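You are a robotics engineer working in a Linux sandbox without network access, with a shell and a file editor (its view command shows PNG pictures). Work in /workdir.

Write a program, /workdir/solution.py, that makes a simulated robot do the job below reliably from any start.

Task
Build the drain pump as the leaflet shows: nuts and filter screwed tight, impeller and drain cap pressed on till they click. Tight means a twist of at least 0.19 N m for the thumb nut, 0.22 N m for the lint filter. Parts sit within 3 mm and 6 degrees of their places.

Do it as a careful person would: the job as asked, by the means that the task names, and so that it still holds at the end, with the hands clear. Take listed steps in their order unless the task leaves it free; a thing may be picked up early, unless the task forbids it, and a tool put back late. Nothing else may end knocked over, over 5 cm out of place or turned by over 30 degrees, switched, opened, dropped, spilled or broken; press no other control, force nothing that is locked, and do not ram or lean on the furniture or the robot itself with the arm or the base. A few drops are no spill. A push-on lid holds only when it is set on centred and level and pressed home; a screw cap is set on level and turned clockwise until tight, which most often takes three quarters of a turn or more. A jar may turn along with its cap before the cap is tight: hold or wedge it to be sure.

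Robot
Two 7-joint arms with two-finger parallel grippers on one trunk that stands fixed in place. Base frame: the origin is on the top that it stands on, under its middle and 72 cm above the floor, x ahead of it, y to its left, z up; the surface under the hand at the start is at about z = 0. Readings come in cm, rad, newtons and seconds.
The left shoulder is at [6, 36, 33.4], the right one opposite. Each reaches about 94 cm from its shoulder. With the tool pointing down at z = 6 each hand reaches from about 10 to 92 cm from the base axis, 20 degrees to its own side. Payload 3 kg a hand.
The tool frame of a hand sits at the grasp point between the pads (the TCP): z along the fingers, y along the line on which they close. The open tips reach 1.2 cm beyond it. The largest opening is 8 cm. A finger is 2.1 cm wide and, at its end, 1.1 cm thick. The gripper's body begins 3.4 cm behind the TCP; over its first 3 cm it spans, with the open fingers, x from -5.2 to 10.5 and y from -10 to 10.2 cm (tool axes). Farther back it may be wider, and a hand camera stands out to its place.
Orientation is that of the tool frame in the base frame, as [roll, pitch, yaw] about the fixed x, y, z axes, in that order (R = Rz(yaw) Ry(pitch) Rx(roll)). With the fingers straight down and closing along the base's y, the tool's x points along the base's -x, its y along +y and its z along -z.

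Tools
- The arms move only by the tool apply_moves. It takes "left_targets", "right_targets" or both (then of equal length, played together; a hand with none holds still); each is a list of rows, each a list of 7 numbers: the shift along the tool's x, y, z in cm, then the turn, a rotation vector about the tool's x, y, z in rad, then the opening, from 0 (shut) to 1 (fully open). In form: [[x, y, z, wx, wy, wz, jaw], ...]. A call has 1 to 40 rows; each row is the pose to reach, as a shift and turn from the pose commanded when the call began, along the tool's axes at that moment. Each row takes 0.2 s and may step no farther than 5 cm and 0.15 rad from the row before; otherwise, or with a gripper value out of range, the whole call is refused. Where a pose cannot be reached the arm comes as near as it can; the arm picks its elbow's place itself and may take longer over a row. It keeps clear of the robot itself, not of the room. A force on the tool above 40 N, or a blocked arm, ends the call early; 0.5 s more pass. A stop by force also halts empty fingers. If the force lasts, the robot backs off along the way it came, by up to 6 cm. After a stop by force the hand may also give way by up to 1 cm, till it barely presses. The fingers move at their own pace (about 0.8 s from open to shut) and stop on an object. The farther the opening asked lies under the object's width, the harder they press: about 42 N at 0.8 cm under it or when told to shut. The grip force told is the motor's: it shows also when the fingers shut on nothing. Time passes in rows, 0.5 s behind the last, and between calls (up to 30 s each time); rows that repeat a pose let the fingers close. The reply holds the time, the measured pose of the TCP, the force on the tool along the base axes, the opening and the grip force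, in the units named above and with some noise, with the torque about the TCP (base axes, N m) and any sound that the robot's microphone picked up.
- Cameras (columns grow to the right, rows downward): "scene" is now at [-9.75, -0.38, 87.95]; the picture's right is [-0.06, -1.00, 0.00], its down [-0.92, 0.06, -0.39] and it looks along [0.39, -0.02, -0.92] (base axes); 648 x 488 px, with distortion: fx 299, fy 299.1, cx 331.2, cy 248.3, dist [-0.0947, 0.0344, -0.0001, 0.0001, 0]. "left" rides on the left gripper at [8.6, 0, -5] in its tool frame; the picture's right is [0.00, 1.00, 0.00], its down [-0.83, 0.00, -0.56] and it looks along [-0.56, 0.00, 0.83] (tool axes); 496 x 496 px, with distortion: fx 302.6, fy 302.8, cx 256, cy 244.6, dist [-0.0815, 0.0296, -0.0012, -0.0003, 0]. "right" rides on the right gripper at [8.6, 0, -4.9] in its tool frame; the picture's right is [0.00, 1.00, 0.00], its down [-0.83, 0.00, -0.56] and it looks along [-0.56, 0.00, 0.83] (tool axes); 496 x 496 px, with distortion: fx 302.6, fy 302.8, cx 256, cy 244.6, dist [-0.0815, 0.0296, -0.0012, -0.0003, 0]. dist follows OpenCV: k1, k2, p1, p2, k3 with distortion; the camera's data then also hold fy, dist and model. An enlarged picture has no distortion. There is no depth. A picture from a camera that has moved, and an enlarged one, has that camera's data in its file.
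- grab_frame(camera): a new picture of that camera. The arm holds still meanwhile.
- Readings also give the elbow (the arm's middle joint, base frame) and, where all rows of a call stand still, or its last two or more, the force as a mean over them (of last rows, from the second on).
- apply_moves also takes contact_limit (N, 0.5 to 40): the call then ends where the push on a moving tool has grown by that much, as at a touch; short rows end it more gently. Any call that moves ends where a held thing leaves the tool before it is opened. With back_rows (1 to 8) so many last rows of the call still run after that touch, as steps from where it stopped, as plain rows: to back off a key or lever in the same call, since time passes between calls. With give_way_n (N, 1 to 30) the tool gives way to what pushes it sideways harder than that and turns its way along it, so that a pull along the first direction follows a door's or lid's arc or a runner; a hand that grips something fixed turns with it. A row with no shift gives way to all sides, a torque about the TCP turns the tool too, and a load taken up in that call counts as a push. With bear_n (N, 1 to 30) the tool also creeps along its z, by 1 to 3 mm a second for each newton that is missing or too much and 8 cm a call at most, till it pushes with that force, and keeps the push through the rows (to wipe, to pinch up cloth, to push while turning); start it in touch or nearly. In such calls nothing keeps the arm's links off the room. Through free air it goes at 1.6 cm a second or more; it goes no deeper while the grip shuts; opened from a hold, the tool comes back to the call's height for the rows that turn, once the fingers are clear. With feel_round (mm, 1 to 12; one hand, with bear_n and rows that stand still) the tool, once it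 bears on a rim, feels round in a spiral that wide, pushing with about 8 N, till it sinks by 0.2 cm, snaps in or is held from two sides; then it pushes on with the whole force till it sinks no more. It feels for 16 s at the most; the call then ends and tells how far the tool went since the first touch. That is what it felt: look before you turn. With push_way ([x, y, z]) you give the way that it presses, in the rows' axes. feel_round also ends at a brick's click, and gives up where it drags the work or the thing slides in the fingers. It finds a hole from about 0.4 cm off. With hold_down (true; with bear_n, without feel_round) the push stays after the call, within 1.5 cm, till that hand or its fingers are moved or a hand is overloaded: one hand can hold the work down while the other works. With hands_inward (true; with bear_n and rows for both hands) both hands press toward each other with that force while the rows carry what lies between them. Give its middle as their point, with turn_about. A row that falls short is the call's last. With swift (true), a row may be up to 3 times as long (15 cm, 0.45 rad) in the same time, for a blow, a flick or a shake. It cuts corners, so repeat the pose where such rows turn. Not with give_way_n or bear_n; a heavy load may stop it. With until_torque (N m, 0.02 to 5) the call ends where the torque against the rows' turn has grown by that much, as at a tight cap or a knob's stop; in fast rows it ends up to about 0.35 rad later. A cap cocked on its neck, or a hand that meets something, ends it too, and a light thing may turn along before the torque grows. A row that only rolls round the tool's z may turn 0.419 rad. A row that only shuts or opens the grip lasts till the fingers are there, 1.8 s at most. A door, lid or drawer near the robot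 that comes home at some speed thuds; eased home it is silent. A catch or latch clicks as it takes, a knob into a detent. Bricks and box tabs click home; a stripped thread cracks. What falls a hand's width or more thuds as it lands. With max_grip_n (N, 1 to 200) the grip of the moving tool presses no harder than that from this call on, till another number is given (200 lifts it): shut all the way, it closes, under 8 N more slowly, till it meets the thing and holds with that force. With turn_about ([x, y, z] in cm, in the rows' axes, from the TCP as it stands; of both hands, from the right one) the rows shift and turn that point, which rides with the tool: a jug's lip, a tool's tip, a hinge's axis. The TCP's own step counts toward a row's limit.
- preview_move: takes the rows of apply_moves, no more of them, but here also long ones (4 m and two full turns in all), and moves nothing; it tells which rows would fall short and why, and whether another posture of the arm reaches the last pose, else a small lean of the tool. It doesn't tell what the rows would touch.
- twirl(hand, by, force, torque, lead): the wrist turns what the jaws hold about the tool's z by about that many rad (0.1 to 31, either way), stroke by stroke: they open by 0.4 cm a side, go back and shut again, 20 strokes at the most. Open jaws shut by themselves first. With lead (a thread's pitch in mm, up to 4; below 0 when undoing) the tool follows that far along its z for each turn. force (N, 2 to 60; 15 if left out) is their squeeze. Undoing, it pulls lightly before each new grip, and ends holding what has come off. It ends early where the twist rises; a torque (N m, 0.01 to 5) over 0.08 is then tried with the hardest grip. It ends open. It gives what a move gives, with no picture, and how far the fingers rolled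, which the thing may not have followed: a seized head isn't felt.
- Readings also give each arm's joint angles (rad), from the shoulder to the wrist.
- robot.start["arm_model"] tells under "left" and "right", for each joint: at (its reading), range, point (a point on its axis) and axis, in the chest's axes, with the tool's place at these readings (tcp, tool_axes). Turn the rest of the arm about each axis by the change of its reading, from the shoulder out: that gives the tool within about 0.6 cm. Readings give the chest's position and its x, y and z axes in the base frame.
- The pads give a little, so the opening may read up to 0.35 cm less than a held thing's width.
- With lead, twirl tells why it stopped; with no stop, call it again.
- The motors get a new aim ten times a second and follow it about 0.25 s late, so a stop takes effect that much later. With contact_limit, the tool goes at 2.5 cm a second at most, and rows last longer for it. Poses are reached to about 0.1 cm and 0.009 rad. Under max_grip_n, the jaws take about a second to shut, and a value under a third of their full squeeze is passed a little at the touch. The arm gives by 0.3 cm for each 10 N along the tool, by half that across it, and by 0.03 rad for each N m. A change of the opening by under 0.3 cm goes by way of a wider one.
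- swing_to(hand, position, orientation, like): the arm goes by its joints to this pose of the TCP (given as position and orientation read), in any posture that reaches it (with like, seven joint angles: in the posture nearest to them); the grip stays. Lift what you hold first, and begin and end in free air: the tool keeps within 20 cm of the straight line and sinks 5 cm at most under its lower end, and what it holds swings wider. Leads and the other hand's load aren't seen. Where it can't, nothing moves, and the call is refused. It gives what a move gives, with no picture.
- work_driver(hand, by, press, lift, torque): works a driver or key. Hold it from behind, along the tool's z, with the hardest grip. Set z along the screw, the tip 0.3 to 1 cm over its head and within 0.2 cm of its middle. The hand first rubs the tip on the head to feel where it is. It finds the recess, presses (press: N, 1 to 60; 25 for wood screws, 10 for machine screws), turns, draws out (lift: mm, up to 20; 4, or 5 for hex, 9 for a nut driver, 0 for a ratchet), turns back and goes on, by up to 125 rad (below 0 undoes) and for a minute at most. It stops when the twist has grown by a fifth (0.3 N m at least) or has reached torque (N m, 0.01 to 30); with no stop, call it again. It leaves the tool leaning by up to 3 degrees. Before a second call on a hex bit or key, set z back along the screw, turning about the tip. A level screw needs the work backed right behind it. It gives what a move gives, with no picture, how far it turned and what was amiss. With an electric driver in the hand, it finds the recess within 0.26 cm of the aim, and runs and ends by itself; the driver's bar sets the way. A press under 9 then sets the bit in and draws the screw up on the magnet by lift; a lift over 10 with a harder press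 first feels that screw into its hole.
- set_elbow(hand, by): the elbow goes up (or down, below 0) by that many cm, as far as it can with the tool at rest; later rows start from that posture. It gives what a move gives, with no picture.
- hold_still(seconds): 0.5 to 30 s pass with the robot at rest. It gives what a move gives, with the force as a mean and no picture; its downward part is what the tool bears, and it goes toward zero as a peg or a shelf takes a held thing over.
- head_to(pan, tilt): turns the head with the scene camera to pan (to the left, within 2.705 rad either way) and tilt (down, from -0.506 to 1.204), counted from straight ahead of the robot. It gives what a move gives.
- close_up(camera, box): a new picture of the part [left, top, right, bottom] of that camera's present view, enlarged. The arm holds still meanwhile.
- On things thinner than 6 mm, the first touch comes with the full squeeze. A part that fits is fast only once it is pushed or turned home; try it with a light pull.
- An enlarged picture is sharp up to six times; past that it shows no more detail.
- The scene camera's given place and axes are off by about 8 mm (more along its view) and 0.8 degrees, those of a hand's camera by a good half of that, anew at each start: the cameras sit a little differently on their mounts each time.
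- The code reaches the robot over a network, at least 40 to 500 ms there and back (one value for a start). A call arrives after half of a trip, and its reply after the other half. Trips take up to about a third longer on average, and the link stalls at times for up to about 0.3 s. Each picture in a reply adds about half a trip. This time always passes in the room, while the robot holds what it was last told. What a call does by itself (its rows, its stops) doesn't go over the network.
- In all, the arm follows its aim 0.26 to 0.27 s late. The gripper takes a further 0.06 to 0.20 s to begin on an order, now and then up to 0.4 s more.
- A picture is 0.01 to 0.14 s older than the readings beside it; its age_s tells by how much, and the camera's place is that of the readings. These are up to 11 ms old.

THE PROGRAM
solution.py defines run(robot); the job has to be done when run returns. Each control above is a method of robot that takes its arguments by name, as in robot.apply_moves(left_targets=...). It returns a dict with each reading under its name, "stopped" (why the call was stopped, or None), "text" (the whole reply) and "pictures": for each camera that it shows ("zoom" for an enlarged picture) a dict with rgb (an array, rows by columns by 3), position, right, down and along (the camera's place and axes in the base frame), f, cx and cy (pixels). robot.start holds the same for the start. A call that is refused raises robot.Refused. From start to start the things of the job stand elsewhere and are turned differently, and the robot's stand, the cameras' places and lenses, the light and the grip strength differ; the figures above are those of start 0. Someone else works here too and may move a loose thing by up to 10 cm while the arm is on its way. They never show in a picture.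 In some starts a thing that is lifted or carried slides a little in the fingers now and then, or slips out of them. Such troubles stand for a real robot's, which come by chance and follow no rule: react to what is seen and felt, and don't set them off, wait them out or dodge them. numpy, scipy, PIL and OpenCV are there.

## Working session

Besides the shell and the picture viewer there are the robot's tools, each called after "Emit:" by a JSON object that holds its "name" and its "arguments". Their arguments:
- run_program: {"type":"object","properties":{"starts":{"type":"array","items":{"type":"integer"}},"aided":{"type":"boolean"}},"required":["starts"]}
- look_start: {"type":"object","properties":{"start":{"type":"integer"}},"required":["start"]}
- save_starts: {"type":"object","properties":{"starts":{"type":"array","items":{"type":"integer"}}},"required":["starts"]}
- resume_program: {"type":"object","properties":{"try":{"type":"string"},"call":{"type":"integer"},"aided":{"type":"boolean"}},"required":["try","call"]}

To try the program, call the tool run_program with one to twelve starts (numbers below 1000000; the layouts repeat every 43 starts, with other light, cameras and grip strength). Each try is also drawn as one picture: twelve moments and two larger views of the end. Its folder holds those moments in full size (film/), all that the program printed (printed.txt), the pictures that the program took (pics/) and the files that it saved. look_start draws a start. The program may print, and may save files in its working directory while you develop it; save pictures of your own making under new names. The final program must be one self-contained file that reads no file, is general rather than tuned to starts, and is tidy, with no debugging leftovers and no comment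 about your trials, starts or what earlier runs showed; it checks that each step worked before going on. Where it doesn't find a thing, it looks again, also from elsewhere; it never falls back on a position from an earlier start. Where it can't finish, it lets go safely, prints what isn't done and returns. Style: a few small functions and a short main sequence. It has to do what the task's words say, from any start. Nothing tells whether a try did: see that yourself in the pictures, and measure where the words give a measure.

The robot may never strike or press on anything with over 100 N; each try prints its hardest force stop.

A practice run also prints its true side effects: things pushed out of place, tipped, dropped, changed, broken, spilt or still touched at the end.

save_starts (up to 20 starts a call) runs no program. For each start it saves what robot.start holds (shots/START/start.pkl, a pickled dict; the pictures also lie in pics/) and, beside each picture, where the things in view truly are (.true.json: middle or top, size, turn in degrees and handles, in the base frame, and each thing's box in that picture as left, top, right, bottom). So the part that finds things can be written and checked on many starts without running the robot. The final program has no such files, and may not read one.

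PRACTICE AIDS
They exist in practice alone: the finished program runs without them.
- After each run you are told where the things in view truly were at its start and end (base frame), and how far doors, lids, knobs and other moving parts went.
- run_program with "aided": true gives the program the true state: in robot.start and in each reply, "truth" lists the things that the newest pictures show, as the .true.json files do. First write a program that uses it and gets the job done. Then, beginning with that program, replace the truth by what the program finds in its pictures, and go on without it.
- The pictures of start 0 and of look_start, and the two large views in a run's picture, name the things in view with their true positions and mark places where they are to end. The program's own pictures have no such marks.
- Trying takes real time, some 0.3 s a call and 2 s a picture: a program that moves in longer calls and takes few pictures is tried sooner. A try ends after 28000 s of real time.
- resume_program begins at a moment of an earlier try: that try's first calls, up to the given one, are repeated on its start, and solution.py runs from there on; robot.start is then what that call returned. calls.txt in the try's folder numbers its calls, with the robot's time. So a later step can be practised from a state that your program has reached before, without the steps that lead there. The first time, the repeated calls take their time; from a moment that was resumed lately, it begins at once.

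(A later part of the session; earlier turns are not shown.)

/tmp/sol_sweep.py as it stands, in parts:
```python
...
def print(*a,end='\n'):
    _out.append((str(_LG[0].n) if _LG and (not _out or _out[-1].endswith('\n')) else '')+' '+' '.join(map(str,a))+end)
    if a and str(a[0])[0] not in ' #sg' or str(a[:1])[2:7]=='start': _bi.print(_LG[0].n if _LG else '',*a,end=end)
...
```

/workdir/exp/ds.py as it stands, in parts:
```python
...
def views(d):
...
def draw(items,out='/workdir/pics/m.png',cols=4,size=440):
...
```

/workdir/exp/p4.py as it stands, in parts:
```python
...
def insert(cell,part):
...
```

```bash
cd /workdir && cat src/h_find.py src/i_handle.py
```

```text
# ---------------------------------------------------------------- finding things

def find_motor(views, guesses, reach, shape=MOTOR, camera=None):
    """The motor's place near one of some guesses, and how well it fits."""
    motor = match(views[0], shape, guesses, reach)[0]
    motor = match(views[0], shape, [motor @ spin(yaw) for yaw in range(-9, 10, 3)], 1.5, moved(COILS, motor))[0]
    return refine(views, shape, motor, [1, 1, 0, 0, 0, .05], moved(COILS, motor), .8, camera)


def likeness(cell, view, colour):
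    """How like a colour each pixel is, once the light on the table is allowed for."""
    table = view.ground(np.mgrid[0:1:30j, 0:1:30j].reshape(2, -1).T * view.size, 0)
    table = table[table[:, 0] <= max(48, np.percentile(table[:, 0], 20))]
    light = np.median(view.colours(table) - np.log(np.where(cell.on_board(table)[:, None] > 0, BLUE, WOOD) + 4), 0)
    red, green, blue = (np.log(view.rgb + 4) - light - np.log(np.add(colour, 4))).transpose(2, 0, 1)
    return np.exp(-((red + green + blue) / 2.4) ** 2 - ((red - green) / .12) ** 2 - ((blue - green) / .2) ** 2)


def find_leaflet(cell, view):
    """The leaflet's place: where a strip of paper as wide as it stands on the table."""
    spots, paper = np.mgrid[48:70, -35:36, 0:1].reshape(3, -1).T, likeness(cell, view, PAPER)
    strips = spots[:, None] + np.outer(np.linspace(-20.5, 20.5, 30), (0, 1, 0))
    shares = np.array([(lookup(paper, *view.pixels(strips + (x, 0, z)).T[::-1]) * view.shows(strips + (x, 0, z)).T).mean(0)
                       for x, z in ((-9.3, .8), (-8.8, 2.2), (-8.2, 4), (-11.2, 0), (-12.2, 0))])
    return refine([view], LEAFLET, pose(spots[((1, 1, 1, -1, -1) @ shares).argmax()]), [2, 2, 0, 0, 0, .1], reach=2)[0]


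def survey(cell):
    """Finds the motor, the board and the leaflet with the scene camera, and gives its pictures of the table."""
    for pan in 0, .3, -.3:
        cell.scene.aim(pan)
        views = [cell.scene.look((33, y, 0), 22) for y in (0, 33, -33)]
        guesses = [shift(x, y, 1) for x in (22, 30, 38) for y in range(-24, 25, 8)]
        cell.motor, score = find_motor(views, guesses, 5, camera=cell.scene)
        print('   survey %.2f' % score)  # dev
        if score > .5:
            board = match(views[0], BOARD + RAILS + CUP, [cell.motor], 10)[0]
            cell.board = refine(views, BOARD + RAILS + CUP, board, [1, 1, 0, 0, 0, .05], reach=1)[0]
            cell.leaflet = find_leaflet(cell, cell.scene.look((58, 0, 0), 38))
            return views
    raise Trouble("the motor is not to be seen")


def look_from(cell, arm, point, distance, radius, yaw=None, pitches=(0, 20, -15, 40)):
    """A hand camera's picture of a point, with the camera's side toward yaw if it can be."""
    turns = np.array([(around, pitch) for pitch in pitches for around in range(0, 360, 15)])
    tools = [pose(point) @ hand_down(*turn) @ shift(z=-distance) for turn in turns]
    costs = abs(turns[:, 1] - pitches[0]) / 20 + (0 if yaw is None else abs((turns[:, 0] - yaw + 180) % 360 - 180) / 15)
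    cell.travel(arm, tools, costs)
    return cell.cameras[arm].look(point, radius)


def calibrate_hand(cell, arm):
    for distance in 20, 24:
        views = [look_from(cell, arm, cell.motor[:3, 3] + 7 * UP, distance, 11, yaw, (pitch, 10))
                 for yaw, pitch in ((90, 0), (180, 25), (270, 0))]
        motor, score = calibrate(views, cell.motor)
        print('   calib', arm.side, '%.2f' % score, motor[:3, 3], '%.2f' % heading(motor[:3, 0]))  # dev
        if score > .45:
            cell.motor = motor
            return
        cell.cameras[arm].error = np.eye(4)
        refind_motor(cell, arm)
    raise Trouble(f"the {arm.side} camera does not make out the motor")


def refind_motor(cell, arm):
    """Looks for the motor afresh, for it stands loose and may have been pushed or turned."""
    for yaw in 90, 270, 180:
        view = look_from(cell, arm, cell.motor[:3, 3] + 7 * UP, 26, 19, yaw)
        for reach, turns in (1, [0]), (11, range(-40, 41, 8)):
            motor, score = find_motor([view], [cell.motor @ spin(turn) for turn in turns], reach, cell.pump())
            print('   refind %.2f' % score, motor[:3, 3], '%.2f' % heading(motor[:3, 0]))  # dev
            if score > .5:
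                cell.motor = motor
                return
    raise Trouble("the motor is not to be seen")


def surroundings(cell, part, spot, reach):
    """The bodies within reach of a spot that may hide some of a part."""
    near = [other for other in cell.loose(part) if norm(other.centre() - spot) < reach + other.radius]
    pump = moved(cell.pump(part) + COILS, cell.motor) if norm(spot - cell.motor[:3, 3]) < reach + 15 else []
    return moved(BOARD, cell.board) + pump + [body for other in near for body in moved(other.shape, other.place)]


def promise(cell, part, view, spots):
    """How likely it is that what shows at some spots is a part that lies about, and not something known."""
    eye, pixels = view.place[:3, 3], view.pixels(spots)
    free = (spots[:, 0] > 2) & (spots[:, 0] < cell.leaflet[0, 3] + 4) & (norm(abs(spots[:, :2]) - (6, 36)) > 9)
    free &= ~LEAFLET[0].moved(cell.leaflet).hides(view.ground(pixels, 0), eye)
    for body in surroundings(cell, part, UP, 99) + view.screens:
        free[free] = ~body.hides(spots[free], eye)
    for other in cell.loose(part):
        free &= norm(view.ground(pixels, other.centre()[2]) - other.centre()) > other.girth[2] / 2 + .3
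    doubtful = MOTOR[1].moved(cell.motor).hides(view.ground(pixels, 1), eye)
    for arm in cell.arms:
        if arm is not view.camera.arm:
            doubtful |= (norm(np.cross(arm.links() - eye, unit(spots - eye)[:, None])) < 7.5).any(1)
    return free * np.where(doubtful, .25, 1)


def sightings(cell, part, views):
    """The spots in some views that stand out by a part's colour, each with its view, the plainest first."""
    found, kept = [], []
    for view in views:
        like = likeness(cell, view, part.colour)
        size = .25 * part.girth[2] * view.f / norm(view.place[:3, 3] - view.ground(view.middle, 0))
        blobs = cv2.GaussianBlur(like, (0, 0), size) - cv2.GaussianBlur(like, (0, 0), 2.5 * size)
        peaks = (blobs == ndimage.maximum_filter(blobs, int(5 * size))) & (blobs > .03)
        pixels = np.argwhere(peaks)[:, ::-1]
        spots = view.ground(pixels, 1 + np.mean(part.girth[:2]))
        room = (np.minimum(pixels, view.size - pixels).min(1) / size - 1).clip(0, 4) / 4
        found += zip(blobs[peaks] * room * promise(cell, part, view, spots), spots, [view] * len(spots))
    for strength, spot, view in sorted(found, key=lambda entry: -entry[0]):
        if strength > .01 and all(norm(spot - other) > 1.5 for other, _ in kept):
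            kept.append((spot, view))
    return kept


def resting(part, spot, floor, tilt):
    """The places in which a part may lie over a spot."""
    places = []
    for azimuth in range(0, 360, 20) if tilt % 180 else [0]:
        for turn in range(0, part.period, 45 if tilt % 180 else 15):
            place = spin(azimuth) @ tip(tilt) @ spin(turn)
            place = shift(*(spot - part.centre(place))[:2]) @ place
            places.append(shift(z=floor - carry(place, part.skin)[:, 2].min()) @ place)
    return places


def polish(cell, part, views, place):
    """Fits a part to some views from nearly the right place; one that stands level is put on its floor."""
    others, turn = surroundings(cell, part, part.centre(place), 6), .2 * (part.period > 1)
    place, score = refine(views, part.shape, place, [.5, .5, .3, .15, .15, turn], others, .3)
    if angle(place[:3, 2], UP) > 90 and part.two_sided:
        place = place @ pose(2 * part.middle) @ tip(180)
    if angle(place[:3, 2], UP) < 7:
        foot = carry(place, part.skin[part.skin[:, 2] < .02]) * (1, 1, 0)
        height = part.middle[2] - np.percentile(cell.ground().above(foot, 0), 10)
        level = pose(views[0].ground(views[0].pixels(part.centre(place)[None])[0], height) - part.middle)
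        level, level_score = refine(views, part.shape, level @ spin(heading(place[:3, 0])), [.5, .5, .01, 0, 0, turn], others, .3)
        if level_score > score - .08 or angle(place[:3, 2], UP) < 4:
            return level, level_score
    return place, score


def locate(cell, part, views, spot, reach, tilts):
    """How a part lies within reach of a spot, with one of some tilts, and how well that fits the views."""
    others, fits = surroundings(cell, part, spot, reach + 4), []
    floors = np.unique(np.round(-cell.ground().above(column(*spot[:2], reach, 0), 0), 1))
    for tilt in tilts:
        for floor in np.unique(floors[[0, -1] if tilt % 180 == 0 else [len(floors) // 2]]):
            for place in match(views[0], part.shape, resting(part, spot, floor, tilt), reach, others)[:2]:
                place, _ = refine(views[:1], part.shape, place, [.5, .5, .05, .15, .15, .2 * (part.period > 1)], others, .3)
                fits.append(polish(cell, part, views, place))
    return max(fits, key=lambda fit: fit[1])


def make_out(cell, part, views, spot, reach):
    """Like locate, but for any way of lying."""
    fit = locate(cell, part, views, spot, reach, (0,) if part.two_sided else (0, 180))
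    if fit[1] < .66 or 5 < angle(fit[0][:3, 2], UP) < 175:
        fit = max(fit, locate(cell, part, views, spot, reach, (20, *part.lies)), key=lambda fit: fit[1])
    return fit


def candidates(cell, part, views, tilts, count):
    """The places at which a part may show in some views, each with its merit, the best first."""
    fits = []
    for spot, view in sightings(cell, part, views)[:count]:
        place, score = locate(cell, part, [view], spot, 1 + part.girth[2] / 3, tilts)
        score *= promise(cell, part, view, part.centre(place)[None])[0] > 0
        fits.append((place, score - .04 * len(fits)))
        if score > .68:
            break
    return sorted(fits, key=lambda fit: -fit[1])


def note_parts(cell, views):
    """Notes where the parts lie: first those that stand upright, then the others.  The rotor, much like a nut, is last."""
    for upright, enough in (True, .56), (False, .42):
        for part in sorted(cell.parts, key=lambda part: part.shape is ROTOR):
            fits = part.lost and candidates(cell, part, views, (0,) if upright else (20, 180, *part.lies), 4)
            if fits and fits[0][1] > enough:
                part.place, part.lost = fits[0][0], False
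                print('   noted', part.name, '%.2f' % fits[0][1], part.centre(), round(part.tilt))  # dev


def lookouts(cell, spot):
    """Sets of pictures: from the head around a spot, then of the whole table, then from the hands, piece by piece."""
    cell.park()
    yield [cell.scene.look(spot, 14)]
    yield [cell.scene.look((x, y, 0), 15) for x in (22, 44) for y in range(-48, 49, 24)]
    pieces = np.array([spot * [1, 1, 0], *product((17, 33, 49), range(-54, 55, 18), [0])])
    hidden = (abs(pieces[:, 1]) > 50) & (pieces[:, 0] < 40)
    for piece in pieces[np.argsort(np.minimum(norm(pieces - spot), np.where(hidden, 15, 999)), kind="stable")]:
        try:
            yield [look_from(cell, cell.nearer_arm(piece), piece, 27, 15, heading(piece - cell.motor[:3, 3]))]
        except Trouble as trouble:
            print("Cannot look there:", trouble)


def prepare(cell):
    """Gets to know the workplace and the errors of the cameras."""
    cell.clear_the_view()
    views, seen = survey(cell), cell.motor
    for arm in sorted(cell.arms, key=lambda arm: arm is cell.nearer_arm(seen[:3, 3])):
        calibrate_hand(cell, arm)
    error = cell.motor @ inv(seen)
    cell.scene.error = inv(views[0].told) @ error @ views[0].place
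    cell.board, cell.leaflet = error @ cell.board, error @ cell.leaflet
    note_parts(cell, views)


# ---------------------------------------------------------------- picking up

@dataclass
class Grip:
    arm: Arm
    tool: np.ndarray
    width: float
    final: bool               # whether the part can go in as it is held


def seatings(base, part, in_hand, height):
    """The tool poses that hold a part at a height over its seat, turned so that the hand has room."""
    seat, tool = base @ shift(z=height) @ part.seat, inv(in_hand)
    turns = [0] if part.period == 360 else np.array(part.yaws) - heading(tool[:3, 0])
    return np.array([seat @ spin(turn) @ tool for turn in turns])


def final_grips(cell, part, arm, place):
    """The tool poses on an upright part from which the arm can go on to put it in."""
    room, load = cell.room(arm, part, pump=False), skin(fingers(part.width))
    holds = [spin(turn) @ part.hold for turn in range(0, 360, np.clip(part.period, 10, 180))]
    usable = [np.isfinite(postures(arm, room, seatings(cell.motor, part, inv(hold), 5), load)[1]).any()
              for hold in holds[:2 if part.period == 360 else 1]]
    return [place @ hold for hold, use in zip(holds, usable * len(holds)) if use]


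def cross_grips(part):
    """The tool poses that close level across a part however it lies, and what is bad about each."""
    low, high, width = part.girth
    band = carry(part.place, np.linspace(low, high, 20)[:, None] * UP)
    lean = heading(part.place[:3, 2])
    for yaw in range(0, 360, 30) if part.tilt < 6 else (lean, lean + 180):
        for pitch, across, depth in product(np.linspace(*PITCHES, 9), (0, .45, -.45), (.3, .6, .9, 1.2)):
            tool = pose(band.mean(0)) @ hand_down(yaw, pitch) @ shift(-across, 0, -depth)
            x, _, z = carry(inv(tool), band).T
            touch = ((abs(x) < .8) & (abs(z - .3) < .78)).mean() * (high - low)
            x, y, z = carry(inv(tool) @ part.place, part.skin).T
            if touch > .38 and z.min() > -3.2 and abs(y[(abs(x) < 1.1) & (z < 1.2)]).max() < width / 2 + .15:
                righted = pitch + part.tilt * np.cos(np.radians(yaw - lean))
                left = abs(righted - np.clip(righted, *PITCHES))
                yield tool, left / 4 + (abs(pitch) + abs(righted)) / 80 + abs(across) + 2 * max(0, .8 - touch)


def plan_grip(cell, part):
    """The handiest grip on a part: one in which it can go in, or else one for setting it up elsewhere."""
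    plans = []
    for final in (True, False) if part.tilt < 1 else (False,):
        if any(cost < 8 for cost, _ in plans):
            break
        width = part.width if final else part.girth[2]
        crossing = [] if final else list(cross_grips(part))
        for arm in cell.arms:
            choice = [(tool, 0) for tool in final_grips(cell, part, arm, part.place)] if final else crossing
            if choice:
                tools, costs = map(np.array, zip(*choice))
                joints, tightness = postures(arm, cell.room(arm, part), tools, skin(fingers(width + 1.2)))
                costs = costs + tightness + .15 * norm(joints - arm.joints) + 2 * (arm is not cell.arm)
                for grip in part.failed:
                    if grip.arm is arm and norm((grip.tool - tools[0])[:3, 3]) < 4:
                        costs += 5 * np.exp(-(norm(rotvec(tools @ inv(grip.tool))) / .5) ** 2)
                if np.isfinite(costs).any():
                    plans.append((costs.min() + 5 * (not final), Grip(arm, tools[costs.argmin()], width, final)))
    return min(plans, key=lambda plan: plan[0])[1] if plans else None


def examine(cell, part):
    """Finds from near by how a part lies, and gives the pictures; none if it is not where it was."""
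    grip, spot, views = plan_grip(cell, part), part.centre(), []
    arm = grip.arm if grip else cell.nearer_arm(spot)
    yaw = heading(grip.tool[:3, 0] if grip else spot - cell.motor[:3, 3])
    for turn, enough in (0, .62), (70, .47):
        views.insert(0, look_from(cell, arm, spot, 15, part.radius + 3.5, yaw + turn))
        place, score = make_out(cell, part, views, spot, 3)
        print('   far %.2f' % score, part.centre(place), round(angle(place[:3, 2], UP)))  # dev
        if score > enough:
            part.place = place
            return views
    part.lost = True


def search(cell, part):
    """Looks everywhere for a part, and gives near pictures of it."""
    refuted = []
    for views in lookouts(cell, cell.motor[:3, 3] + (10, 0, 0) if part.place is None else part.centre()):
        for tilts in (0,), (20, 180, *part.lies):
            for place, score in candidates(cell, part, views, tilts, 4)[:2]:
                print('   candidate %.2f' % score, part.centre(place), round(angle(place[:3, 2], UP)))  # dev
                if score > .42 and sum(norm(part.centre(place) - spot) < 2 for spot in refuted) < 1 + (score > .6):
                    refuted.append(part.centre(place))
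                    part.place, part.lost = place, False
                    if near := examine(cell, part):
                        return near
    raise Missing(f"the {part.name} is nowhere to be seen")


def approach(cell, part):
    """Looks at a part from nearer and nearer; ends with the open fingers over it, and gives the grip."""
    views = not part.lost and examine(cell, part) or search(cell, part)
    for _ in range(3):
        grip = plan_grip(cell, part)
        if not grip:
            raise Trouble(f"there is no room for the fingers at the {part.name}")
        grip.arm.opening, seen = grip.width + 1.2, part.place
        part.failed.append(grip)
        rise = carry(part.place, part.skin)[:, 2].max() + 3 - grip.tool[2, 3]
        cell.travel(grip.arm, [grip.tool], room=cell.room(grip.arm, part), over=rise)
        views.insert(0, cell.cameras[grip.arm].look(part.centre(), part.radius + 1.5))
        part.place, score = polish(cell, part, views, seen)
        others = surroundings(cell, part, part.centre(), 6)
        print('   near %.2f %.2f' % (score, refine(views[:1], part.shape, part.place, [.05] * 3 + [0] * 3, others)[1]), part.centre(), round(part.tilt), grip.arm.side, 'final' if grip.final else 'cross', round(heading(grip.tool[:3, 0])))  # dev
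        if refine(views[:1], part.shape, part.place, [.05] * 3 + [0] * 3, others)[1] < .4:
            break
        if angle(seen[:3, 2], part.place[:3, 2]) < 5 and norm(part.centre(seen) - part.centre()) < .3:
            turn = part.place @ inv(seen) if part.period > 1 and part.tilt < 1 else pose(part.centre() - part.centre(seen))
            return Grip(grip.arm, turn @ grip.tool, grip.width, grip.final)
        part.failed.pop()
    raise Trouble(f"the {part.name} is not where it was just seen")


def take(cell, part, grip):
    arm = grip.arm
    cell.move(shift(z=.8) @ grip.tool, contact_limit=8)
    cell.move(grip.tool, hold=1, contact_limit=8)
    settle(cell, grip.tool, .08)
    arm.go(arm.tool, opening=0)
    print('   gap', arm.gap, grip.width)  # dev
    if abs(arm.gap + .1 - grip.width) > .4:
        let_go(cell, widen=max(1, grip.width + 1 - arm.gap))
        raise Trouble(f"the fingers did not close on the {part.name}")
    part.failed.pop()
    cell.held, cell.in_hand = part, inv(arm.tool) @ part.place
    cell.in_hand[1, 3] -= carry(cell.in_hand, part.middle[None])[0, 1]
    cell.move(shift(z=3) @ arm.tool, step=1.5)


def let_go(cell, rise=4., widen=1.):
    arm, cell.held = cell.arm, None
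    arm.ease()
    arm.go(arm.tool, opening=arm.gap + widen)
    cell.move(shift(z=rise) @ arm.tool, hold=1)


def free_spots(cell, part):
    """Level spots with room around them, the best first."""
    room, spots = cell.room(cell.arm, part), np.mgrid[16:52:2, -44:45:2, 0:1].reshape(3, -1).T.astype(float)
    local = carry(inv(cell.board), spots)
    edge = np.maximum(abs(local[:, 0] - 2) - 12.5, abs(local[:, 1]) - 31)
    spots[:, 2] = (edge < 0) * cell.board[2, 3]
    free = sum(room.above(spots, margin) > -low for margin, low in ((4, .2), (6, 1.2), (6, 3.5), (9, 3.5), (12, 3.5)))
    costs = .05 * norm(spots - part.centre()) + .05 * norm(spots - cell.motor[:3, 3]) - free
    costs += .2 * (34 - norm(abs(spots[:, :2]) - (6, 36))).clip(0)
    fitting = (abs(edge) > part.radius + 1) & (room.above(spots, round(part.radius + 2.5)) > -.2)
    return spots[fitting][np.argsort(costs[fitting])]


def set_up(cell, part):
    """Puts the held part down on a free spot, as upright as the hand can turn it."""
    arm, axis = cell.arm, cell.in_hand[:3, 2]
    pitch = np.clip(np.degrees(np.arctan2(axis[0], -axis[2])), *PITCHES)
    room, load = cell.room(arm), cell.load(arm.gap + 1)
    for spot in free_spots(cell, part)[:60:3]:
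        tools = [hand_down(yaw, pitch) for yaw in range(0, 360, 15)]
        tools = np.array([pose(spot - [*part.centre(tool @ cell.in_hand)[:2], carry(tool, load)[:, 2].min() - .1]) @ tool
                          for tool in tools])
        tightness = postures(arm, room, tools, load)[1]
        if tightness.min() < 2 and any(np.isfinite(postures(other, cell.room(other), np.array(grips), load[:0])[1]).any()
                                       for other in cell.arms if (grips := final_grips(cell, part, other, pose(spot)))):
            tool = tools[cell.travel(arm, tools, room=room, over=2.5)]
            arm.go(shift(z=-.1) @ tool, step=.5, hold=1, contact_limit=3)
            part.place = arm.tool @ cell.in_hand
            print('   set up', part.centre(), round(part.tilt), '%.2f' % (arm.tool - tool)[2, 3])  # dev
            return let_go(cell)
    raise Trouble(f"there is no free spot for the {part.name}")


def pick_up(cell, part):
    """Takes a part in the grip in which it goes in, setting it up on a free spot first where that is needed."""
    for _ in range(6):
        grip = approach(cell, part)
        take(cell, part, grip)
        if grip.final:
            return
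        set_up(cell, part)
    raise Trouble(f"the {part.name} does not stand up")


def settle(cell, tool, within=.045):
    """Takes out what friction has left of a move."""
    arm = cell.arm
    for _ in range(5):
        error = inv(arm.tool) @ tool
        if norm(error[:3, 3]) < within and norm(rotvec(error)) < .012:
            break
        cell.move(arm.tool @ pose(.6 * error[:3, 3], .6 * rotvec(error)), hold=1)
```

```bash
cd /workdir && cat src/j_fit.py src/k_main.py exp/dev.py exp/skip.py exp/ds.py exp/lg.py mk.sh
```

```text
# ---------------------------------------------------------------- putting in

def sight_held(cell):
    """Measures how the part sits between the fingers, for it may have slid."""
    part, tool, before = cell.held, cell.arm.tool, cell.in_hand
    view = cell.cameras[cell.arm].look(part.centre(tool @ before), part.radius + 1.2)
    play = [.3, .1, .3, .03, .15, .1 * (part.period > 1)]
    place, score = refine([view], part.shape, tool @ before, play, axes=tool)
    if score < .55:
        slides = [shift(x, 0, z) @ tip(pitch) for x, z, pitch in product((0, -.5, .5), (0, .5, -.4), (0, -12, 12))]
        other, better = max((refine([view], part.shape, tool @ slide @ before, play, axes=tool) for slide in slides),
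                            key=lambda fit: fit[1])
        print('   held? %.2f %.2f' % (score, better))  # dev
        if better > score + .08:
            place, score = other, better
    cell.in_hand = inv(tool) @ place
    slid = part.centre(cell.in_hand) - part.centre(before)
    print('   held %.2f' % score, slid, np.degrees(rotvec(cell.in_hand @ inv(before))))  # dev
    if norm(slid) < .2:
        cell.in_hand = pose(-slid * [.5, 0, .5]) @ cell.in_hand
    planned = inv(part.hold)
    if score < .35 or angle(cell.in_hand[:3, 2], planned[:3, 2]) > 6 or norm((cell.in_hand - planned)[:3, 3]) > .55:
        raise Trouble(f"the {part.name} has slid between the fingers")


def sight_pump(cell, views, part):
    """Measures where the pump is, and gives the motor's place as the part's guide would have it."""
    base, score = refine(views, cell.pump(), cell.motor, [.3, .3, .01, 0, 0, .003], moved(COILS, cell.motor))
    print('   motor %.2f' % score, base[:3, 3] - cell.motor[:3, 3], '%.2f' % heading(base[:3, 0]), end=' ')  # dev
    for guide in cell.parts:
        if guide.shape is part.onto:
            others = moved(cell.pump(without=guide), base)
            place, seen = refine(views, guide.shape, base @ guide.seat, [.15, .15, .01, 0, 0, .003 * (guide.period > 1)], others)
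            print('guide %.2f' % seen, (inv(base) @ place)[:3, 3], end='')  # dev
            base, score = place @ inv(guide.seat), max(score, seen)
    print()  # dev
    if score < .25:
        raise Trouble("the pump is not where it was")
    return base


def line_up(cell, part):
    """Brings the held part to just over where it goes in.  Gives the tool's pose for the part on its seat."""
    camera, top = cell.cameras[cell.arm], skin(cell.pump())[:, 2].max() + 1.5 - part.seat[2, 3]
    way = cell.travel(cell.arm, seatings(cell.motor, part, cell.in_hand, max(top, part.mouth + 4)))
    views, base = [], cell.motor
    for height, radius in (part.mouth + 1.5, 9), (part.mouth + .3, 5):
        sight_held(cell)
        views.append(camera.look((base @ part.seat)[:3, 3] + min(part.mouth, 2) * UP, radius))
        views[-1].screens += moved(part.shape, cell.arm.tool @ cell.in_hand)
        base = sight_pump(cell, views, part)
        tool = seatings(base, part, cell.in_hand, height)[way]
        cell.move(tool, step=2, hold=1, contact_limit=8)
    settle(cell, tool)
    return shift(z=-height) @ tool


def put_in(cell, part):
    """Lowers the held part into its place, and feels for the way where it catches."""
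    arm = cell.arm
    for _ in range(3):
        seat = line_up(cell, part)
        for _ in range(2):
            goal = shift(*(arm.tool - seat)[:2, 3], part.drop - .05) @ seat
            cell.check(arm.go(goal, step=.25, hold=1, contact_limit=4), touch=True)
            print('   down %.2f' % (arm.tool - seat)[2, 3], rel(cell, arm.tool @ cell.in_hand))  # dev
            if (arm.tool - seat)[2, 3] > part.drop + .15:
                cell.check(r := arm.bear(5, feel_round=3), touch=True)
                print('   felt %.2f' % (arm.tool - seat)[2, 3], rel(cell, arm.tool @ cell.in_hand), why(r))  # dev
            if (arm.tool - seat)[2, 3] < part.drop + .15:
                part.place = arm.tool @ cell.in_hand
                return
            if (arm.tool - seat)[2, 3] > part.mouth - .25:
                break
        cell.move(shift(z=part.mouth + 2 - (arm.tool - seat)[2, 3]) @ arm.tool, step=.5)
    raise Trouble(f"the {part.name} does not go in")


def height_on_pump(cell, part):
    """How far over its seat a part is seen to be; None if it is not on the pump.  Measures the motor too."""
    arm, views = cell.arm, []
    for turn in 0, 180:
        if turn:
            look_from(cell, arm, part.centre(cell.motor @ part.seat), 14, 9, heading(arm.tool[:3, 0]) + turn)
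        views += [cell.cameras[arm].look(part.centre(cell.motor @ part.seat), radius) for radius in (11, part.radius + 2)]
        motor, score = refine(views[::2], cell.pump(part), cell.motor, [.3, .3, .01, 0, 0, .02],
                              moved(COILS + moved(part.shape, part.seat), cell.motor), .35)
        print('   motor %.2f' % score, motor[:3, 3] - cell.motor[:3, 3], '%.2f' % heading(motor[:3, 0]), end=' ')  # dev
        if score > .45:
            cell.motor = motor
        else:
            refind_motor(cell, arm)
        seat, others = cell.motor @ part.seat, moved(cell.pump(part) + COILS, cell.motor)
        fits = [refine(views[1::2], part.shape, seat @ shift(z=height) @ spin(around), [.1, .1, .3, .05, .05, .3 * (part.period > 1)], others)
                for height in np.arange(0, part.mouth + .5, .5) for around in range(0, part.period % 360 or 1, 15)]
        part.place, score = max(fits, key=lambda fit: fit[1] - .03 * (fit[0] - seat)[2, 3])
        print('sits %.2f' % score, rel(cell, part.place))  # dev
        if score > (.5 if turn else .62) and (turn or (part.place - seat)[2, 3] < .3):
            return (part.place - seat)[2, 3]


def press_home(cell):
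    """Presses harder and harder, till the part under or between the fingers clicks."""
    arm, clicks = cell.arm, cell.arm.clicks
    for force in 6, 12, 20, 28:
        r = arm.bear(force, 5)
        print('   press', force, '%.2f' % arm.tool[2, 3], r[arm.side + '_force'], r.get('heard'), why(r))  # dev
        if arm.clicks > clicks:
            break
    arm.ease()
    return arm.clicks > clicks


def reach_for(cell, tools, opening):
    """Brings the fingers down to the handiest of some poses at the pump."""
    arm = cell.arm
    arm.opening = opening
    tool = tools[cell.travel(arm, shift(z=6) @ np.array(tools))]
    cell.move(shift(z=1.6) @ tool, hold=1, contact_limit=8)
    settle(cell, shift(z=1.6) @ tool)
    return arm.go(tool, step=.25, hold=1, contact_limit=4)


def press_from_above(cell, part):
    top = cell.motor @ part.seat @ shift(z=2 * part.middle[2])
    reach_for(cell, [top @ pinch(0, yaw) for yaw in part.yaws], 0)
    clicked = press_home(cell)
    cell.arm.opening = 4
    cell.move(shift(z=5) @ cell.arm.tool, hold=1)
    return clicked


def tighten_nut(cell):
    """Runs the nut between the fingers down its rod till it is tight."""
    arm = cell.arm
    for _ in range(6):
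        reply = arm.read(cell.robot.twirl(hand=arm.side, by=12, force=15, torque=NUT_TWIST, lead=1))
        print('   twirl %.2f' % arm.tool[2, 3], reply.get('fingers rolled'), reply.get('strokes'), arm.gap, reply.get('heard'), why(reply))  # dev
        if reply["stopped"]:
            break
    return "rose to the torque" in (reply["stopped"] or "")


def tighten_filter(cell):
    """Screws in the filter between the fingers by its tab, stroke by stroke, till it is tight."""
    arm = cell.arm
    for _ in range(12):
        if arm.roll_left() < .3:
            arm.ease()
            arm.go(arm.tool, opening=5.3)
            arm.roll(-3.14, .4)
            arm.go(arm.tool, opening=0)
            print('   gap', arm.gap)  # dev
        r = reply = arm.roll(min(3, arm.roll_left()), .14, bear_n=5, until_torque=.1)
        print('   roll %.2f q7 %.2f' % (arm.tool[2, 3], arm.joints[6]), r[arm.side + '_force'], r[arm.side + '_moment'], r.get('heard'), why(r))  # dev
        for _ in range(12 if reply["stopped"] else 0):
            r = arm.roll(.06, .03)
            print('   nudge %.2f q7 %.2f' % (arm.tool[2, 3], arm.joints[6]), r[arm.side + '_force'], r[arm.side + '_moment'], r.get('heard'), why(r))  # dev
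            if abs(r[arm.side + "_moment"][2]) > FILTER_TWIST:
                return True
            if arm.roll_left() < 0:
                break
    return False


def fasten(cell, part):
    """Lets go of a part that is in its place, screws or presses it home if it needs that, and tells if it is fast."""
    fast, cell.held, part.mounted = True, None, True
    if part.shape is NUT:
        fast = tighten_nut(cell)
    elif part.shape is FILTER:
        fast = tighten_filter(cell)
    elif part.shape is CAP:
        fast = press_home(cell)
    let_go(cell, 6)
    if part.shape is IMPELLER:
        fast = press_from_above(cell, part)
    return fast


# ---------------------------------------------------------------- the job

def recover(cell):
    """After trouble: gets the hand clear and empty, and makes sure of the motor."""
    arm = cell.arm or cell.arms[0]
    arm.ease()
    if not cell.held:
        arm.go(arm.tool, opening=arm.gap + .8)
    arm.go(shift(z=5) @ arm.tool, step=1.5)
    if cell.held:
        set_up(cell, cell.held)
    refind_motor(cell, arm)


def install(cell, part):
    """Takes a part from where it lies to its place, again and again if need be, till it is seen to sit there."""
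    troubled = False
    for _ in range(6):
        try:
            if troubled:
                recover(cell)
            if not part.mounted:
                pick_up(cell, part)
                checkpoint(cell, part.name + ' held')  # dev
                put_in(cell, part)
                checkpoint(cell, part.name + ' in')  # dev
                fast = fasten(cell, part)
            height = height_on_pump(cell, part)
            print('   RESULT', part.name, fast, height)  # dev
            if height is not None:
                return
            part.mounted, part.lost = False, True
            raise Trouble(f"the {part.name} is not in its place")
        except Trouble as trouble:
            print("Trying again:", trouble)
            troubled = True
    raise Missing(f"the {part.name} cannot be fitted")


def run(robot):
    cell = Cell(robot)
    try:
        prepare(cell)
        for part in cell.parts:
            if part.name not in SKIP:  # dev
                install(cell, part)
    except (Trouble, Missing) as trouble:
        print("Not done:", trouble)
    cell.park()


# ---- dev only: logs every call and reply, checkpoints, resume
import pickle as _pk, time as _tm, traceback as _tb, base64 as _b64, zlib as _zl, builtins as _bi
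class _Log:
    def __init__(s,robot):
        s._r=robot; s.clock=0; s.start=robot.start; s.Refused=robot.Refused; s.n=0; s.reading=robot.start
        if _RESUME:
            s.start=dict(_RESUME['start']); s.start['pictures']={k:dict(v,rgb=np.zeros((488,648,3) if k=='scene' else (496,496,3),np.uint8)) for k,v in s.start['pictures'].items()}; s.n=_RESUME['n']; s.reading=_RESUME['reading']
        s.log=[('start',{},s._strip(s.start))]
    def _strip(s,r):
        r=dict(r)
        if 'pictures' in r: r['pictures']={k:{a:b for a,b in v.items() if a!='rgb'} for k,v in r['pictures'].items()}
        return r
    def __getattr__(s,n):
        def call(**kw):
            try: r=getattr(s._r,n)(**kw)
            except s.Refused as e: s.n+=1; s.log.append((n,kw,{'refused':str(e)})); raise
            s.n+=1; s.log.append((n,kw,s._strip(r))); s.last=r
            if 'clock' in r: s.clock=r['clock']; s.reading=s._strip(r)
            return r
        return call
    def note(s,*a): s.log.append(('note',a,{}))
_RESUME=_pk.loads(_zl.decompress(_b64.b64decode(_STATE))) if '_STATE' in globals() else None
def _state(cell):
    return dict(n=cell.robot.n,reading=cell.robot.reading,motor=cell.motor,board=cell.board,leaflet=cell.leaflet,arm=cell.arm and cell.arm.side,
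        parts=[(p.place,p.mounted,p.lost) for p in cell.parts],errors=[c.error for c in[*cell.cameras.values(),cell.scene]],mounts=[c.mount for c in[*cell.cameras.values(),cell.scene]],openings=[a.opening for a in cell.arms],
        held=cell.held and cell.parts.index(cell.held),in_hand=cell.in_hand)
def _restore(cell,S):
    cell.motor,cell.board,cell.leaflet,cell.in_hand=S['motor'],S['board'],S['leaflet'],S['in_hand']; cell.held=None if S['held'] is None else cell.parts[S['held']]
    for p,(a,b,c) in zip(cell.parts,S['parts']): p.place,p.mounted,p.lost=a,b,c
    for c,e,m in zip([*cell.cameras.values(),cell.scene],S['errors'],S['mounts']): c.error,c.mount=e,m
    for a,o in zip(cell.arms,S['openings']):
        a.opening=o; a.read(S['reading'])
        if a.side==S['arm']: cell.arm=a
def checkpoint(cell,name): cell.robot.note('state',name,_state(cell)); print('#',cell.robot.n,name,'t',cell.robot.clock)
def rel(cell,P):
    Q=inv(cell.motor)@P; return '%s t%.1f'%(Q[:3,3],angle(Q[:3,2],UP))
def why(r): return (r['stopped'] or '')[:200].split('): ')[-1].split('; the comm')[0][:60]
SKIP=globals().get('SKIP',())
_out=[]
def print(*a,end='\n'):
    _out.append((str(_LG[0].n) if _LG and (not _out or _out[-1].endswith('\n')) else '')+' '+' '.join(map(str,a))+end)
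    if a and str(a[0])[0] not in ' #sg' or str(a[:1])[2:7]=='start': _bi.print(_LG[0].n if _LG else '',*a,end=end)
_LG=[]
_prepare,_install,_run=prepare,install,run
def prepare(cell):
    if _RESUME: _restore(cell,_RESUME)
    else: _prepare(cell)
def install(cell,part):
    if not part.mounted: checkpoint(cell,part.name); _install(cell,part)
def run(robot):
    np.set_printoptions(precision=2,suppress=True,linewidth=170)
    lg=_Log(robot); t=_tm.time(); _LG.append(lg)
    try: _run(lg)
    except Exception: print(_tb.format_exc()[-500:])
    _pk.dump(lg.log,open('log.pkl','wb')); print('calls',lg.n,'clock',lg.clock,'real',round(_tm.time()-t),'cpu',round(_tm.process_time())); open('out.txt','w').write(''.join(_out))
"""python3 exp/skip.py A:1,2 B:3,4 -> exp/sk.py"""
import sys,pickle
ALL=['rotor','bearing','shaft seal','impeller','red seal','housing','left nut','right nut','green seal','filter','drain cap']
SETS={'A':ALL[:6],'B':['red seal','housing','green seal','filter','drain cap'],'C':['red seal','housing','left nut','right nut']}
D={}
for a in sys.argv[1:]:
    k,ns=a.split(':')
    for n in ns.split(','): D[round(pickle.load(open(f'/workdir/shots/{n}/start.pkl','rb'))['left_position'][1],1),round(pickle.load(open(f'/workdir/shots/{n}/start.pkl','rb'))['right_position'][0],1)]=[x for x in ALL if x not in SETS[k]]
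open('/workdir/exp/sk.py','w').write(f'''
_D={D!r}; _r0=run
def run(robot):
    global SKIP
    SKIP=_D[min(_D,key=lambda k:abs(k[0]-robot.start['left_position'][1])+abs(k[1]-robot.start['right_position'][0]))]; _r0(robot)
''')
print(list(D))
"""dev helpers: load logged runs as Views"""
import pickle,glob,sys,time,json; sys.path.insert(0,'/workdir/exp')
from PIL import Image
G={}
exec(compile(''.join(open(f).read() for f in sorted(glob.glob('/workdir/src/[a-y]_*.py'))),'src','exec'),globals())
np.set_printoptions(precision=2,suppress=True,linewidth=170)
def load_run(d):
    L=pickle.load(open(d+'/log.pkl','rb')); files=sorted(glob.glob(d+'/pics/*.png')); k=3
    for n in L[0][2].get('pictures',{}): L[0][2]['pictures'][n]['rgb']=np.array(Image.open(f'{d}/pics/000_{n}.png').convert('RGB')) if glob.glob(f'{d}/pics/000_{n}.png') else np.zeros((488,648,3) if n=='scene' else (496,496,3),np.uint8)
    files=[f for f in files if '/000_' not in f]; k=len(files)-sum(len(r.get('pictures',{})) for n,a,r in L[1:])
    for n,a,r in L[1:]:
        for name,p in r.get('pictures',{}).items(): p['rgb']=np.array(Image.open(files[k]).convert('RGB')); p['file']=files[k].split('/')[-1]; k+=1
    return L
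class Stub: pass
def views(d):
    L=load_run(d); rb=Stub(); rb.start=L[0][2]; arms={s:Arm(rb,s) for s in('left','right')}
    cams={s:Camera(rb,s,arms[s]) for s in arms}; cams['scene']=Camera(rb,'scene'); out=[]; note=None; state=None
    for n,a,r in L[1:]:
        if n=='note':
            note=a if a[0]=='snap' else note
            if a[0]=='state':
                state=a[2]; note=(0,a[1]); [x.read(state['reading']) for x in arms.values()]
                for k,e in zip(('left','right','scene'),state['errors']): cams[k].error=e
        elif 'clock' in r: [x.read(r) for x in arms.values()]
        if n=='close_up':
            v=View(r['pictures']['zoom'],cams[a['camera']]); v.name=note[1] if note and a['camera']!='scene' else 'scene'; v.truth=r.get('truth',[]); v.file=r['pictures']['zoom']['file']; v.state=state; v.tool=v.camera.arm and v.camera.arm.tool; v.gap=v.camera.arm and v.camera.arm.gap; v.raw=r['pictures']['zoom']['rgb']; out.append(v)
    return cams,out
def draw(items,out='/workdir/pics/m.png',cols=4,size=440):
    ims=[]
    for v,things,label in items:
        k=size/v.rgb.shape[1]; im=cv2.resize((255*(v.rgb/255.)**.7).astype(np.uint8),None,fx=k,fy=k,interpolation=cv2.INTER_AREA if k<1 else cv2.INTER_CUBIC)[:size]
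        im=np.vstack([im,np.zeros((size-len(im),size,3),np.uint8)])
        for t in things:
            for u in (v.outline(*t)[1]+.5)*k-.5: cv2.circle(im,tuple(np.round(u*16).astype(int).tolist()),14,(0,255,0),-1,cv2.LINE_AA,4)
        cv2.putText(im,label,(3,14),0,.45,(255,0,255)); ims.append(im)
    while len(ims)%cols: ims.append(ims[0]*0)
    cv2.imwrite(out,np.vstack([np.hstack(ims[i:i+cols]) for i in range(0,len(ims),cols)])[...,::-1])
def calib(cams,V,M0,pr=True):
    Ms={}
    for s in('left','right'):
        W=[v for v in V if v.name=='motor' and v.camera.name==s]
        if not W: continue
        t=time.time(); Ms[s],sc=calibrate(W,M0)
        if pr: print(s,Ms[s][:3,3],round(heading(Ms[s][:3,0]),2),'score',round(sc,2),cams[s].error[:3,3],np.degrees(rotvec(cams[s].error)),round(time.time()-t,1))
    return Ms
"""python3 exp/lg.py RUN from to : compact log"""
import sys,pickle,glob,numpy as np
d=glob.glob(f'/workdir/runs/{sys.argv[1]}*')[0]; L=pickle.load(open(d+'/log.pkl','rb'))
a,b=int(sys.argv[2]),int(sys.argv[3]); n=0
for e in L:
    if e[0]=='note' and e[1][0]=='state': n=e[1][2]['n']; break
    n-=0
k=None
for name,kw,r in L[1:]:
    if name=='note':
        if kw[0]=='state': k=kw[2]['n']; 
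        if k is not None and a<=k<=b: print('--',kw[0],kw[1] if kw[0]=='state' else '')
        continue
    k=(k or 0)+1
    if not a<=k<=b: continue
    s=kw.get('hand') or ('left' if 'left_targets' in kw else 'right' if 'right_targets' in kw else None)
    o={x:y for x,y in kw.items() if x not in('left_targets','right_targets','hand','position','orientation','like','box')}
    if 'refused' in r: print(k,name,'REFUSED',r['refused'][:150]); continue
    if s: print(k,name[:5],s[0],len(kw.get(s+'_targets',[])),r['clock'],r[s+'_position'],np.round(np.degrees(r[s+'_orientation'])).astype(int).tolist(),'F',r[s+'_force'],'g',r[s+'_finger_gap'],('q',np.round(r[s+'_joint angles'],2).tolist()) if len(sys.argv)>4 else '',o or '',(r['stopped'] or '')[-90:])
    else: print(k,name,o)
#!/bin/sh
# mk.sh [files between the source and the dev harness]
cd /workdir; cat src/[a-y]_*.py "$@" exp/dev.py > solution.py
```

```bash
cd /workdir && cat runs/029_start2/out.txt | cut -c1-170; ls runs/029_start2
```

```text
13    survey 0.74
25    calib right 0.57 [30.5   7.09  0.99] -0.21
40    calib left 0.59 [30.48  6.96  1.01] -0.65
40    noted bearing 0.72 [43.46 22.25  1.87] 0
40    noted shaft seal 0.67 [37.01 21.82  1.52] 0
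40    noted impeller 0.76 [41.77 40.9   0.95] 0
40    noted red seal 0.75 [33.76 28.6   2.07] 0
40    noted housing 0.71 [ 24.08 -12.37   5.03] 0
40    noted left nut 0.66 [ 36.28 -19.18   2.15] 0
40    noted right nut 0.59 [25.95 24.55  2.26] 0
40    noted green seal 0.65 [41.23 32.04  2.09] 0
40    noted filter 0.67 [ 25.04 -27.96   3.6 ] 0
40    noted drain cap 0.80 [41.93  8.69  2.03] 0
40    noted rotor 0.72 [20.36 14.42  4.53] 0
40 # 40 rotor t 70.2
49    far 0.51 [20.35 14.36  4.53] 0
52    far 0.53 [20.36 14.37  4.53] 0
55    near 0.48 0.53 [20.38 14.34  4.53] 0 right final -60
59    gap 0.66 0.74
60 Trying again: the rotor slipped out of the fingers
65    refind 0.58 [30.52  7.1   1.01] -0.05
70    candidate 0.67 [20.31 14.33  4.53] 0
75    far 0.54 [20.28 14.3   4.53] 0
78    far 0.52 [20.3  14.29  4.53] 0
81    near 0.50 0.53 [20.31 14.28  4.53] 0 right final -60
84    gap 0.68 0.74
85 # 85 rotor held t 161.9
88    held 0.69 [ 0.11  0.02 -0.  ] [-0.19  0.12  0.  ]
89    motor 0.57 [-0.02 -0.02  0.  ] -0.11  
91    held 0.68 [ 0.11 -0.03 -0.07] [ 0.12 -0.31 -0.  ]
92    motor 0.63 [-0.02 -0.03  0.  ] -0.13  
99    down 1.46 [ 0.03 -0.07  3.67] t0.3
99 # 99 rotor in t 180.2
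103    motor 0.61 [-0.   -0.06  0.  ] -0.17  sits 0.49 [ 0.01 -0.    2.28] t0.0
109    motor 0.52 [-0.02  0.07 -0.01] -0.20  sits 0.51 [ 0.03 -0.01  2.21] t0.2
109    RESULT rotor True 0.009328213457064916
109 # 109 bearing t 189.6
114    far 0.88 [43.16 22.35  1.87] 0
118    near 0.90 0.90 [43.17 22.34  1.87] 0 right final -160
122    gap 2.68 2.8
123 # 123 bearing held t 208.2
127    held 0.89 [-0.05  0.05  0.04] [ 0.01 -0.12  0.  ]
128    motor 0.53 [-0.03 -0.04  0.  ] -0.15  guide 0.41 [0.01 0.04 2.2 ] 
130    held 0.81 [-0.04 -0.03  0.02] [ 0.02 -0.04  0.  ]
131    motor 0.45 [ 0.   -0.02  0.  ] -0.22  guide 0.39 [0.03 0.04 2.2 ] 
138    down 2.38 [0.1  0.13 7.98] t0.4
138 # 138 bearing in t 225.8
142    motor 0.53 [ 0.01 -0.07  0.  ] -0.15  sits 0.81 [-0.    0.    5.63] t0.9
142    RESULT bearing True 0.03014367472295909
142 # 142 shaft seal t 228.2
146    far 0.79 [36.79 21.85  1.52] 0
149    near 0.69 0.84 [36.79 21.84  1.51] 0 right final -70
157    gap 2.06 2.2
158 # 158 shaft seal held t 246.9
162    held 0.76 [-0.01  0.01  0.04] [ 0.11 -0.58  0.  ]
163    motor 0.56 [-0.02  0.03 -0.  ] -0.16  guide 0.48 [-0.05 -0.01  2.2 ] 
165    held 0.77 [-0.03 -0.    0.01] [0.02 0.03 0.  ]
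166    motor 0.57 [-0.01  0.04  0.  ] -0.16  guide 0.43 [-0.02 -0.01  2.2 ] 
168    down 1.24 [-0.1   0.07  8.44] t0.3
168 # 168 shaft seal in t 258.6
172    motor 0.58 [-0.01  0.04  0.  ] -0.19  sits 0.75 [ 0.05 -0.03  7.25] t0.4
172    RESULT shaft seal True 0.053459070554398025
172 # 172 impeller t 261.0
181    far 0.81 [41.17 40.63  0.95] 0
185    near 0.70 0.78 [41.18 40.62  0.95] 0 left final 108
191    gap 2.21 2.2
192 # 192 impeller held t 289.8
196    held 0.73 [-0.08 -0.01 -0.07] [0.11 0.28 1.28]
197    motor 0.54 [ 0.   -0.13  0.  ] -0.31  guide 0.46 [-0.06 -0.1   2.2 ] 
199    held 0.74 [-0.03 -0.   -0.04] [ 0.22 -0.26  0.39]
200    motor 0.54 [-0.   -0.15  0.  ] -0.36  guide 0.47 [-0.07 -0.09  2.2 ] 
207    down 0.91 [-0.03 -0.3   9.02] t0.1
208    felt 0.66 [ 0.01 -0.17  8.77] t1.1 
208 # 208 impeller in t 324.3
219    press 6 12.28 [-0.1, 0.6, 5.1] None 
220    press 12 12.27 [0.0, 0.0, 14.0] None 
221    press 20 12.27 [-1.6, 1.8, 21.8] None 
222    press 28 12.26 [-2.9, 4.1, 27.5] None 
226    motor 0.64 [-0.01 -0.11  0.  ] -0.46  sits 0.74 [ 0.01 -0.02  8.25] t0.2
226    RESULT impeller False 0.1493102554619412
226 # 226 red seal t 345.7
230    far 0.61 [33.56 28.45  2.07] 0
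233    far 0.63 [33.47 28.41  2.07] 0
237    near 0.55 0.66 [33.47 28.41  2.07] 0 left final 20
240    gap 5.6 5.8
241 # 241 red seal held t 371.8
245    held? 0.43 0.46
245    held 0.43 [-0.06  0.01  0.  ] [0.28 1.   0.  ]
246    motor 0.52 [ 0.02 -0.03  0.  ] -0.45  
248    held? 0.35 0.44
248    held 0.44 [-0.25  0.05 -0.12] [-1.11  2.14 -0.  ]
249    motor 0.48 [ 0.03 -0.05  0.  ] -0.45  
256    down 3.55 [-0.03 -0.08  9.75] t0.2
257    felt 2.67 [-0.27 -0.39  8.87] t2.4 it sank and bears again, or is held from two sides
257 # 257 red seal in t 396.9
261    motor 0.47 [ 0.05 -0.04  0.  ] -0.53  sits 0.32 [-0.05  0.02  6.66] t0.3
267    motor 0.40 [-0.04 -0.01 -0.  ] -0.72     refind 0.57 [30.48  6.96  1.02] -0.44
271 sits 0.34 [0.01 0.02 6.17] t1.2
271    RESULT red seal True None
271 Trying again: the red seal is not in its place
275    refind 0.62 [30.48  6.98  1.02] -0.52
399 Not done: the red seal is nowhere to be seen
402 calls 402 clock 630.5 real 1010 cpu 75
calls.txt
film
film.png
log.pkl
out.txt
pics
printed.txt
solution.py
```

View /workdir/start0/pics/000_scene.png

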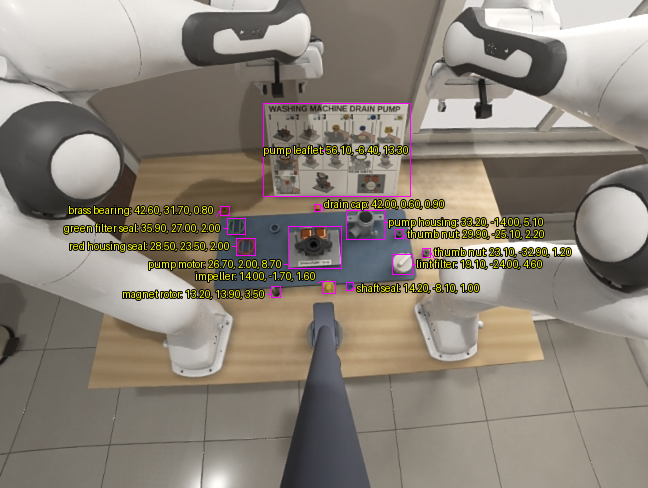

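```bash
cd /workdir && cat > exp/v1.py <<'E'
import sys; sys.path.insert(0,'/workdir/exp')
from ds import *
import ds
cams,V=ds.views('/workdir/runs/029_start2')
W=[v for v in V if v.name and 'red' in v.name]
for i,v in enumerate(W): print(i,v.name,v.file,v.camera.name,v.gap)
items=[(v,[],f'{i} {v.name}') for i,v in enumerate(W[:12])]
ds.draw(items,size=400)
E
OMP_NUM_THREADS=1 python3 exp/v1.py | head -20
```

```text
0 red seal 263_zoom.png left 4.01
1 red seal 266_zoom.png left 4.01
2 red seal 271_zoom.png left 7.01
3 red seal held 279_zoom.png left 5.6
4 red seal held 280_zoom.png left 5.6
5 red seal held 283_zoom.png left 5.6
6 red seal held 284_zoom.png left 5.6
7 red seal in 295_zoom.png left 6.59
8 red seal in 296_zoom.png left 6.59
9 red seal in 301_zoom.png left 6.59
10 red seal in 302_zoom.png left 6.59
11 red seal in 303_zoom.png left 6.59
12 red seal in 307_zoom.png left 6.59
13 red seal in 311_zoom.png left 7.41
14 red seal in 332_zoom.png left 7.41
15 red seal in 334_zoom.png left 7.41
16 red seal in 337_zoom.png left 7.41
17 red seal in 345_zoom.png right 3.06
18 red seal in 350_zoom.png left 7.41
19 red seal in 356_zoom.png right 3.06
```

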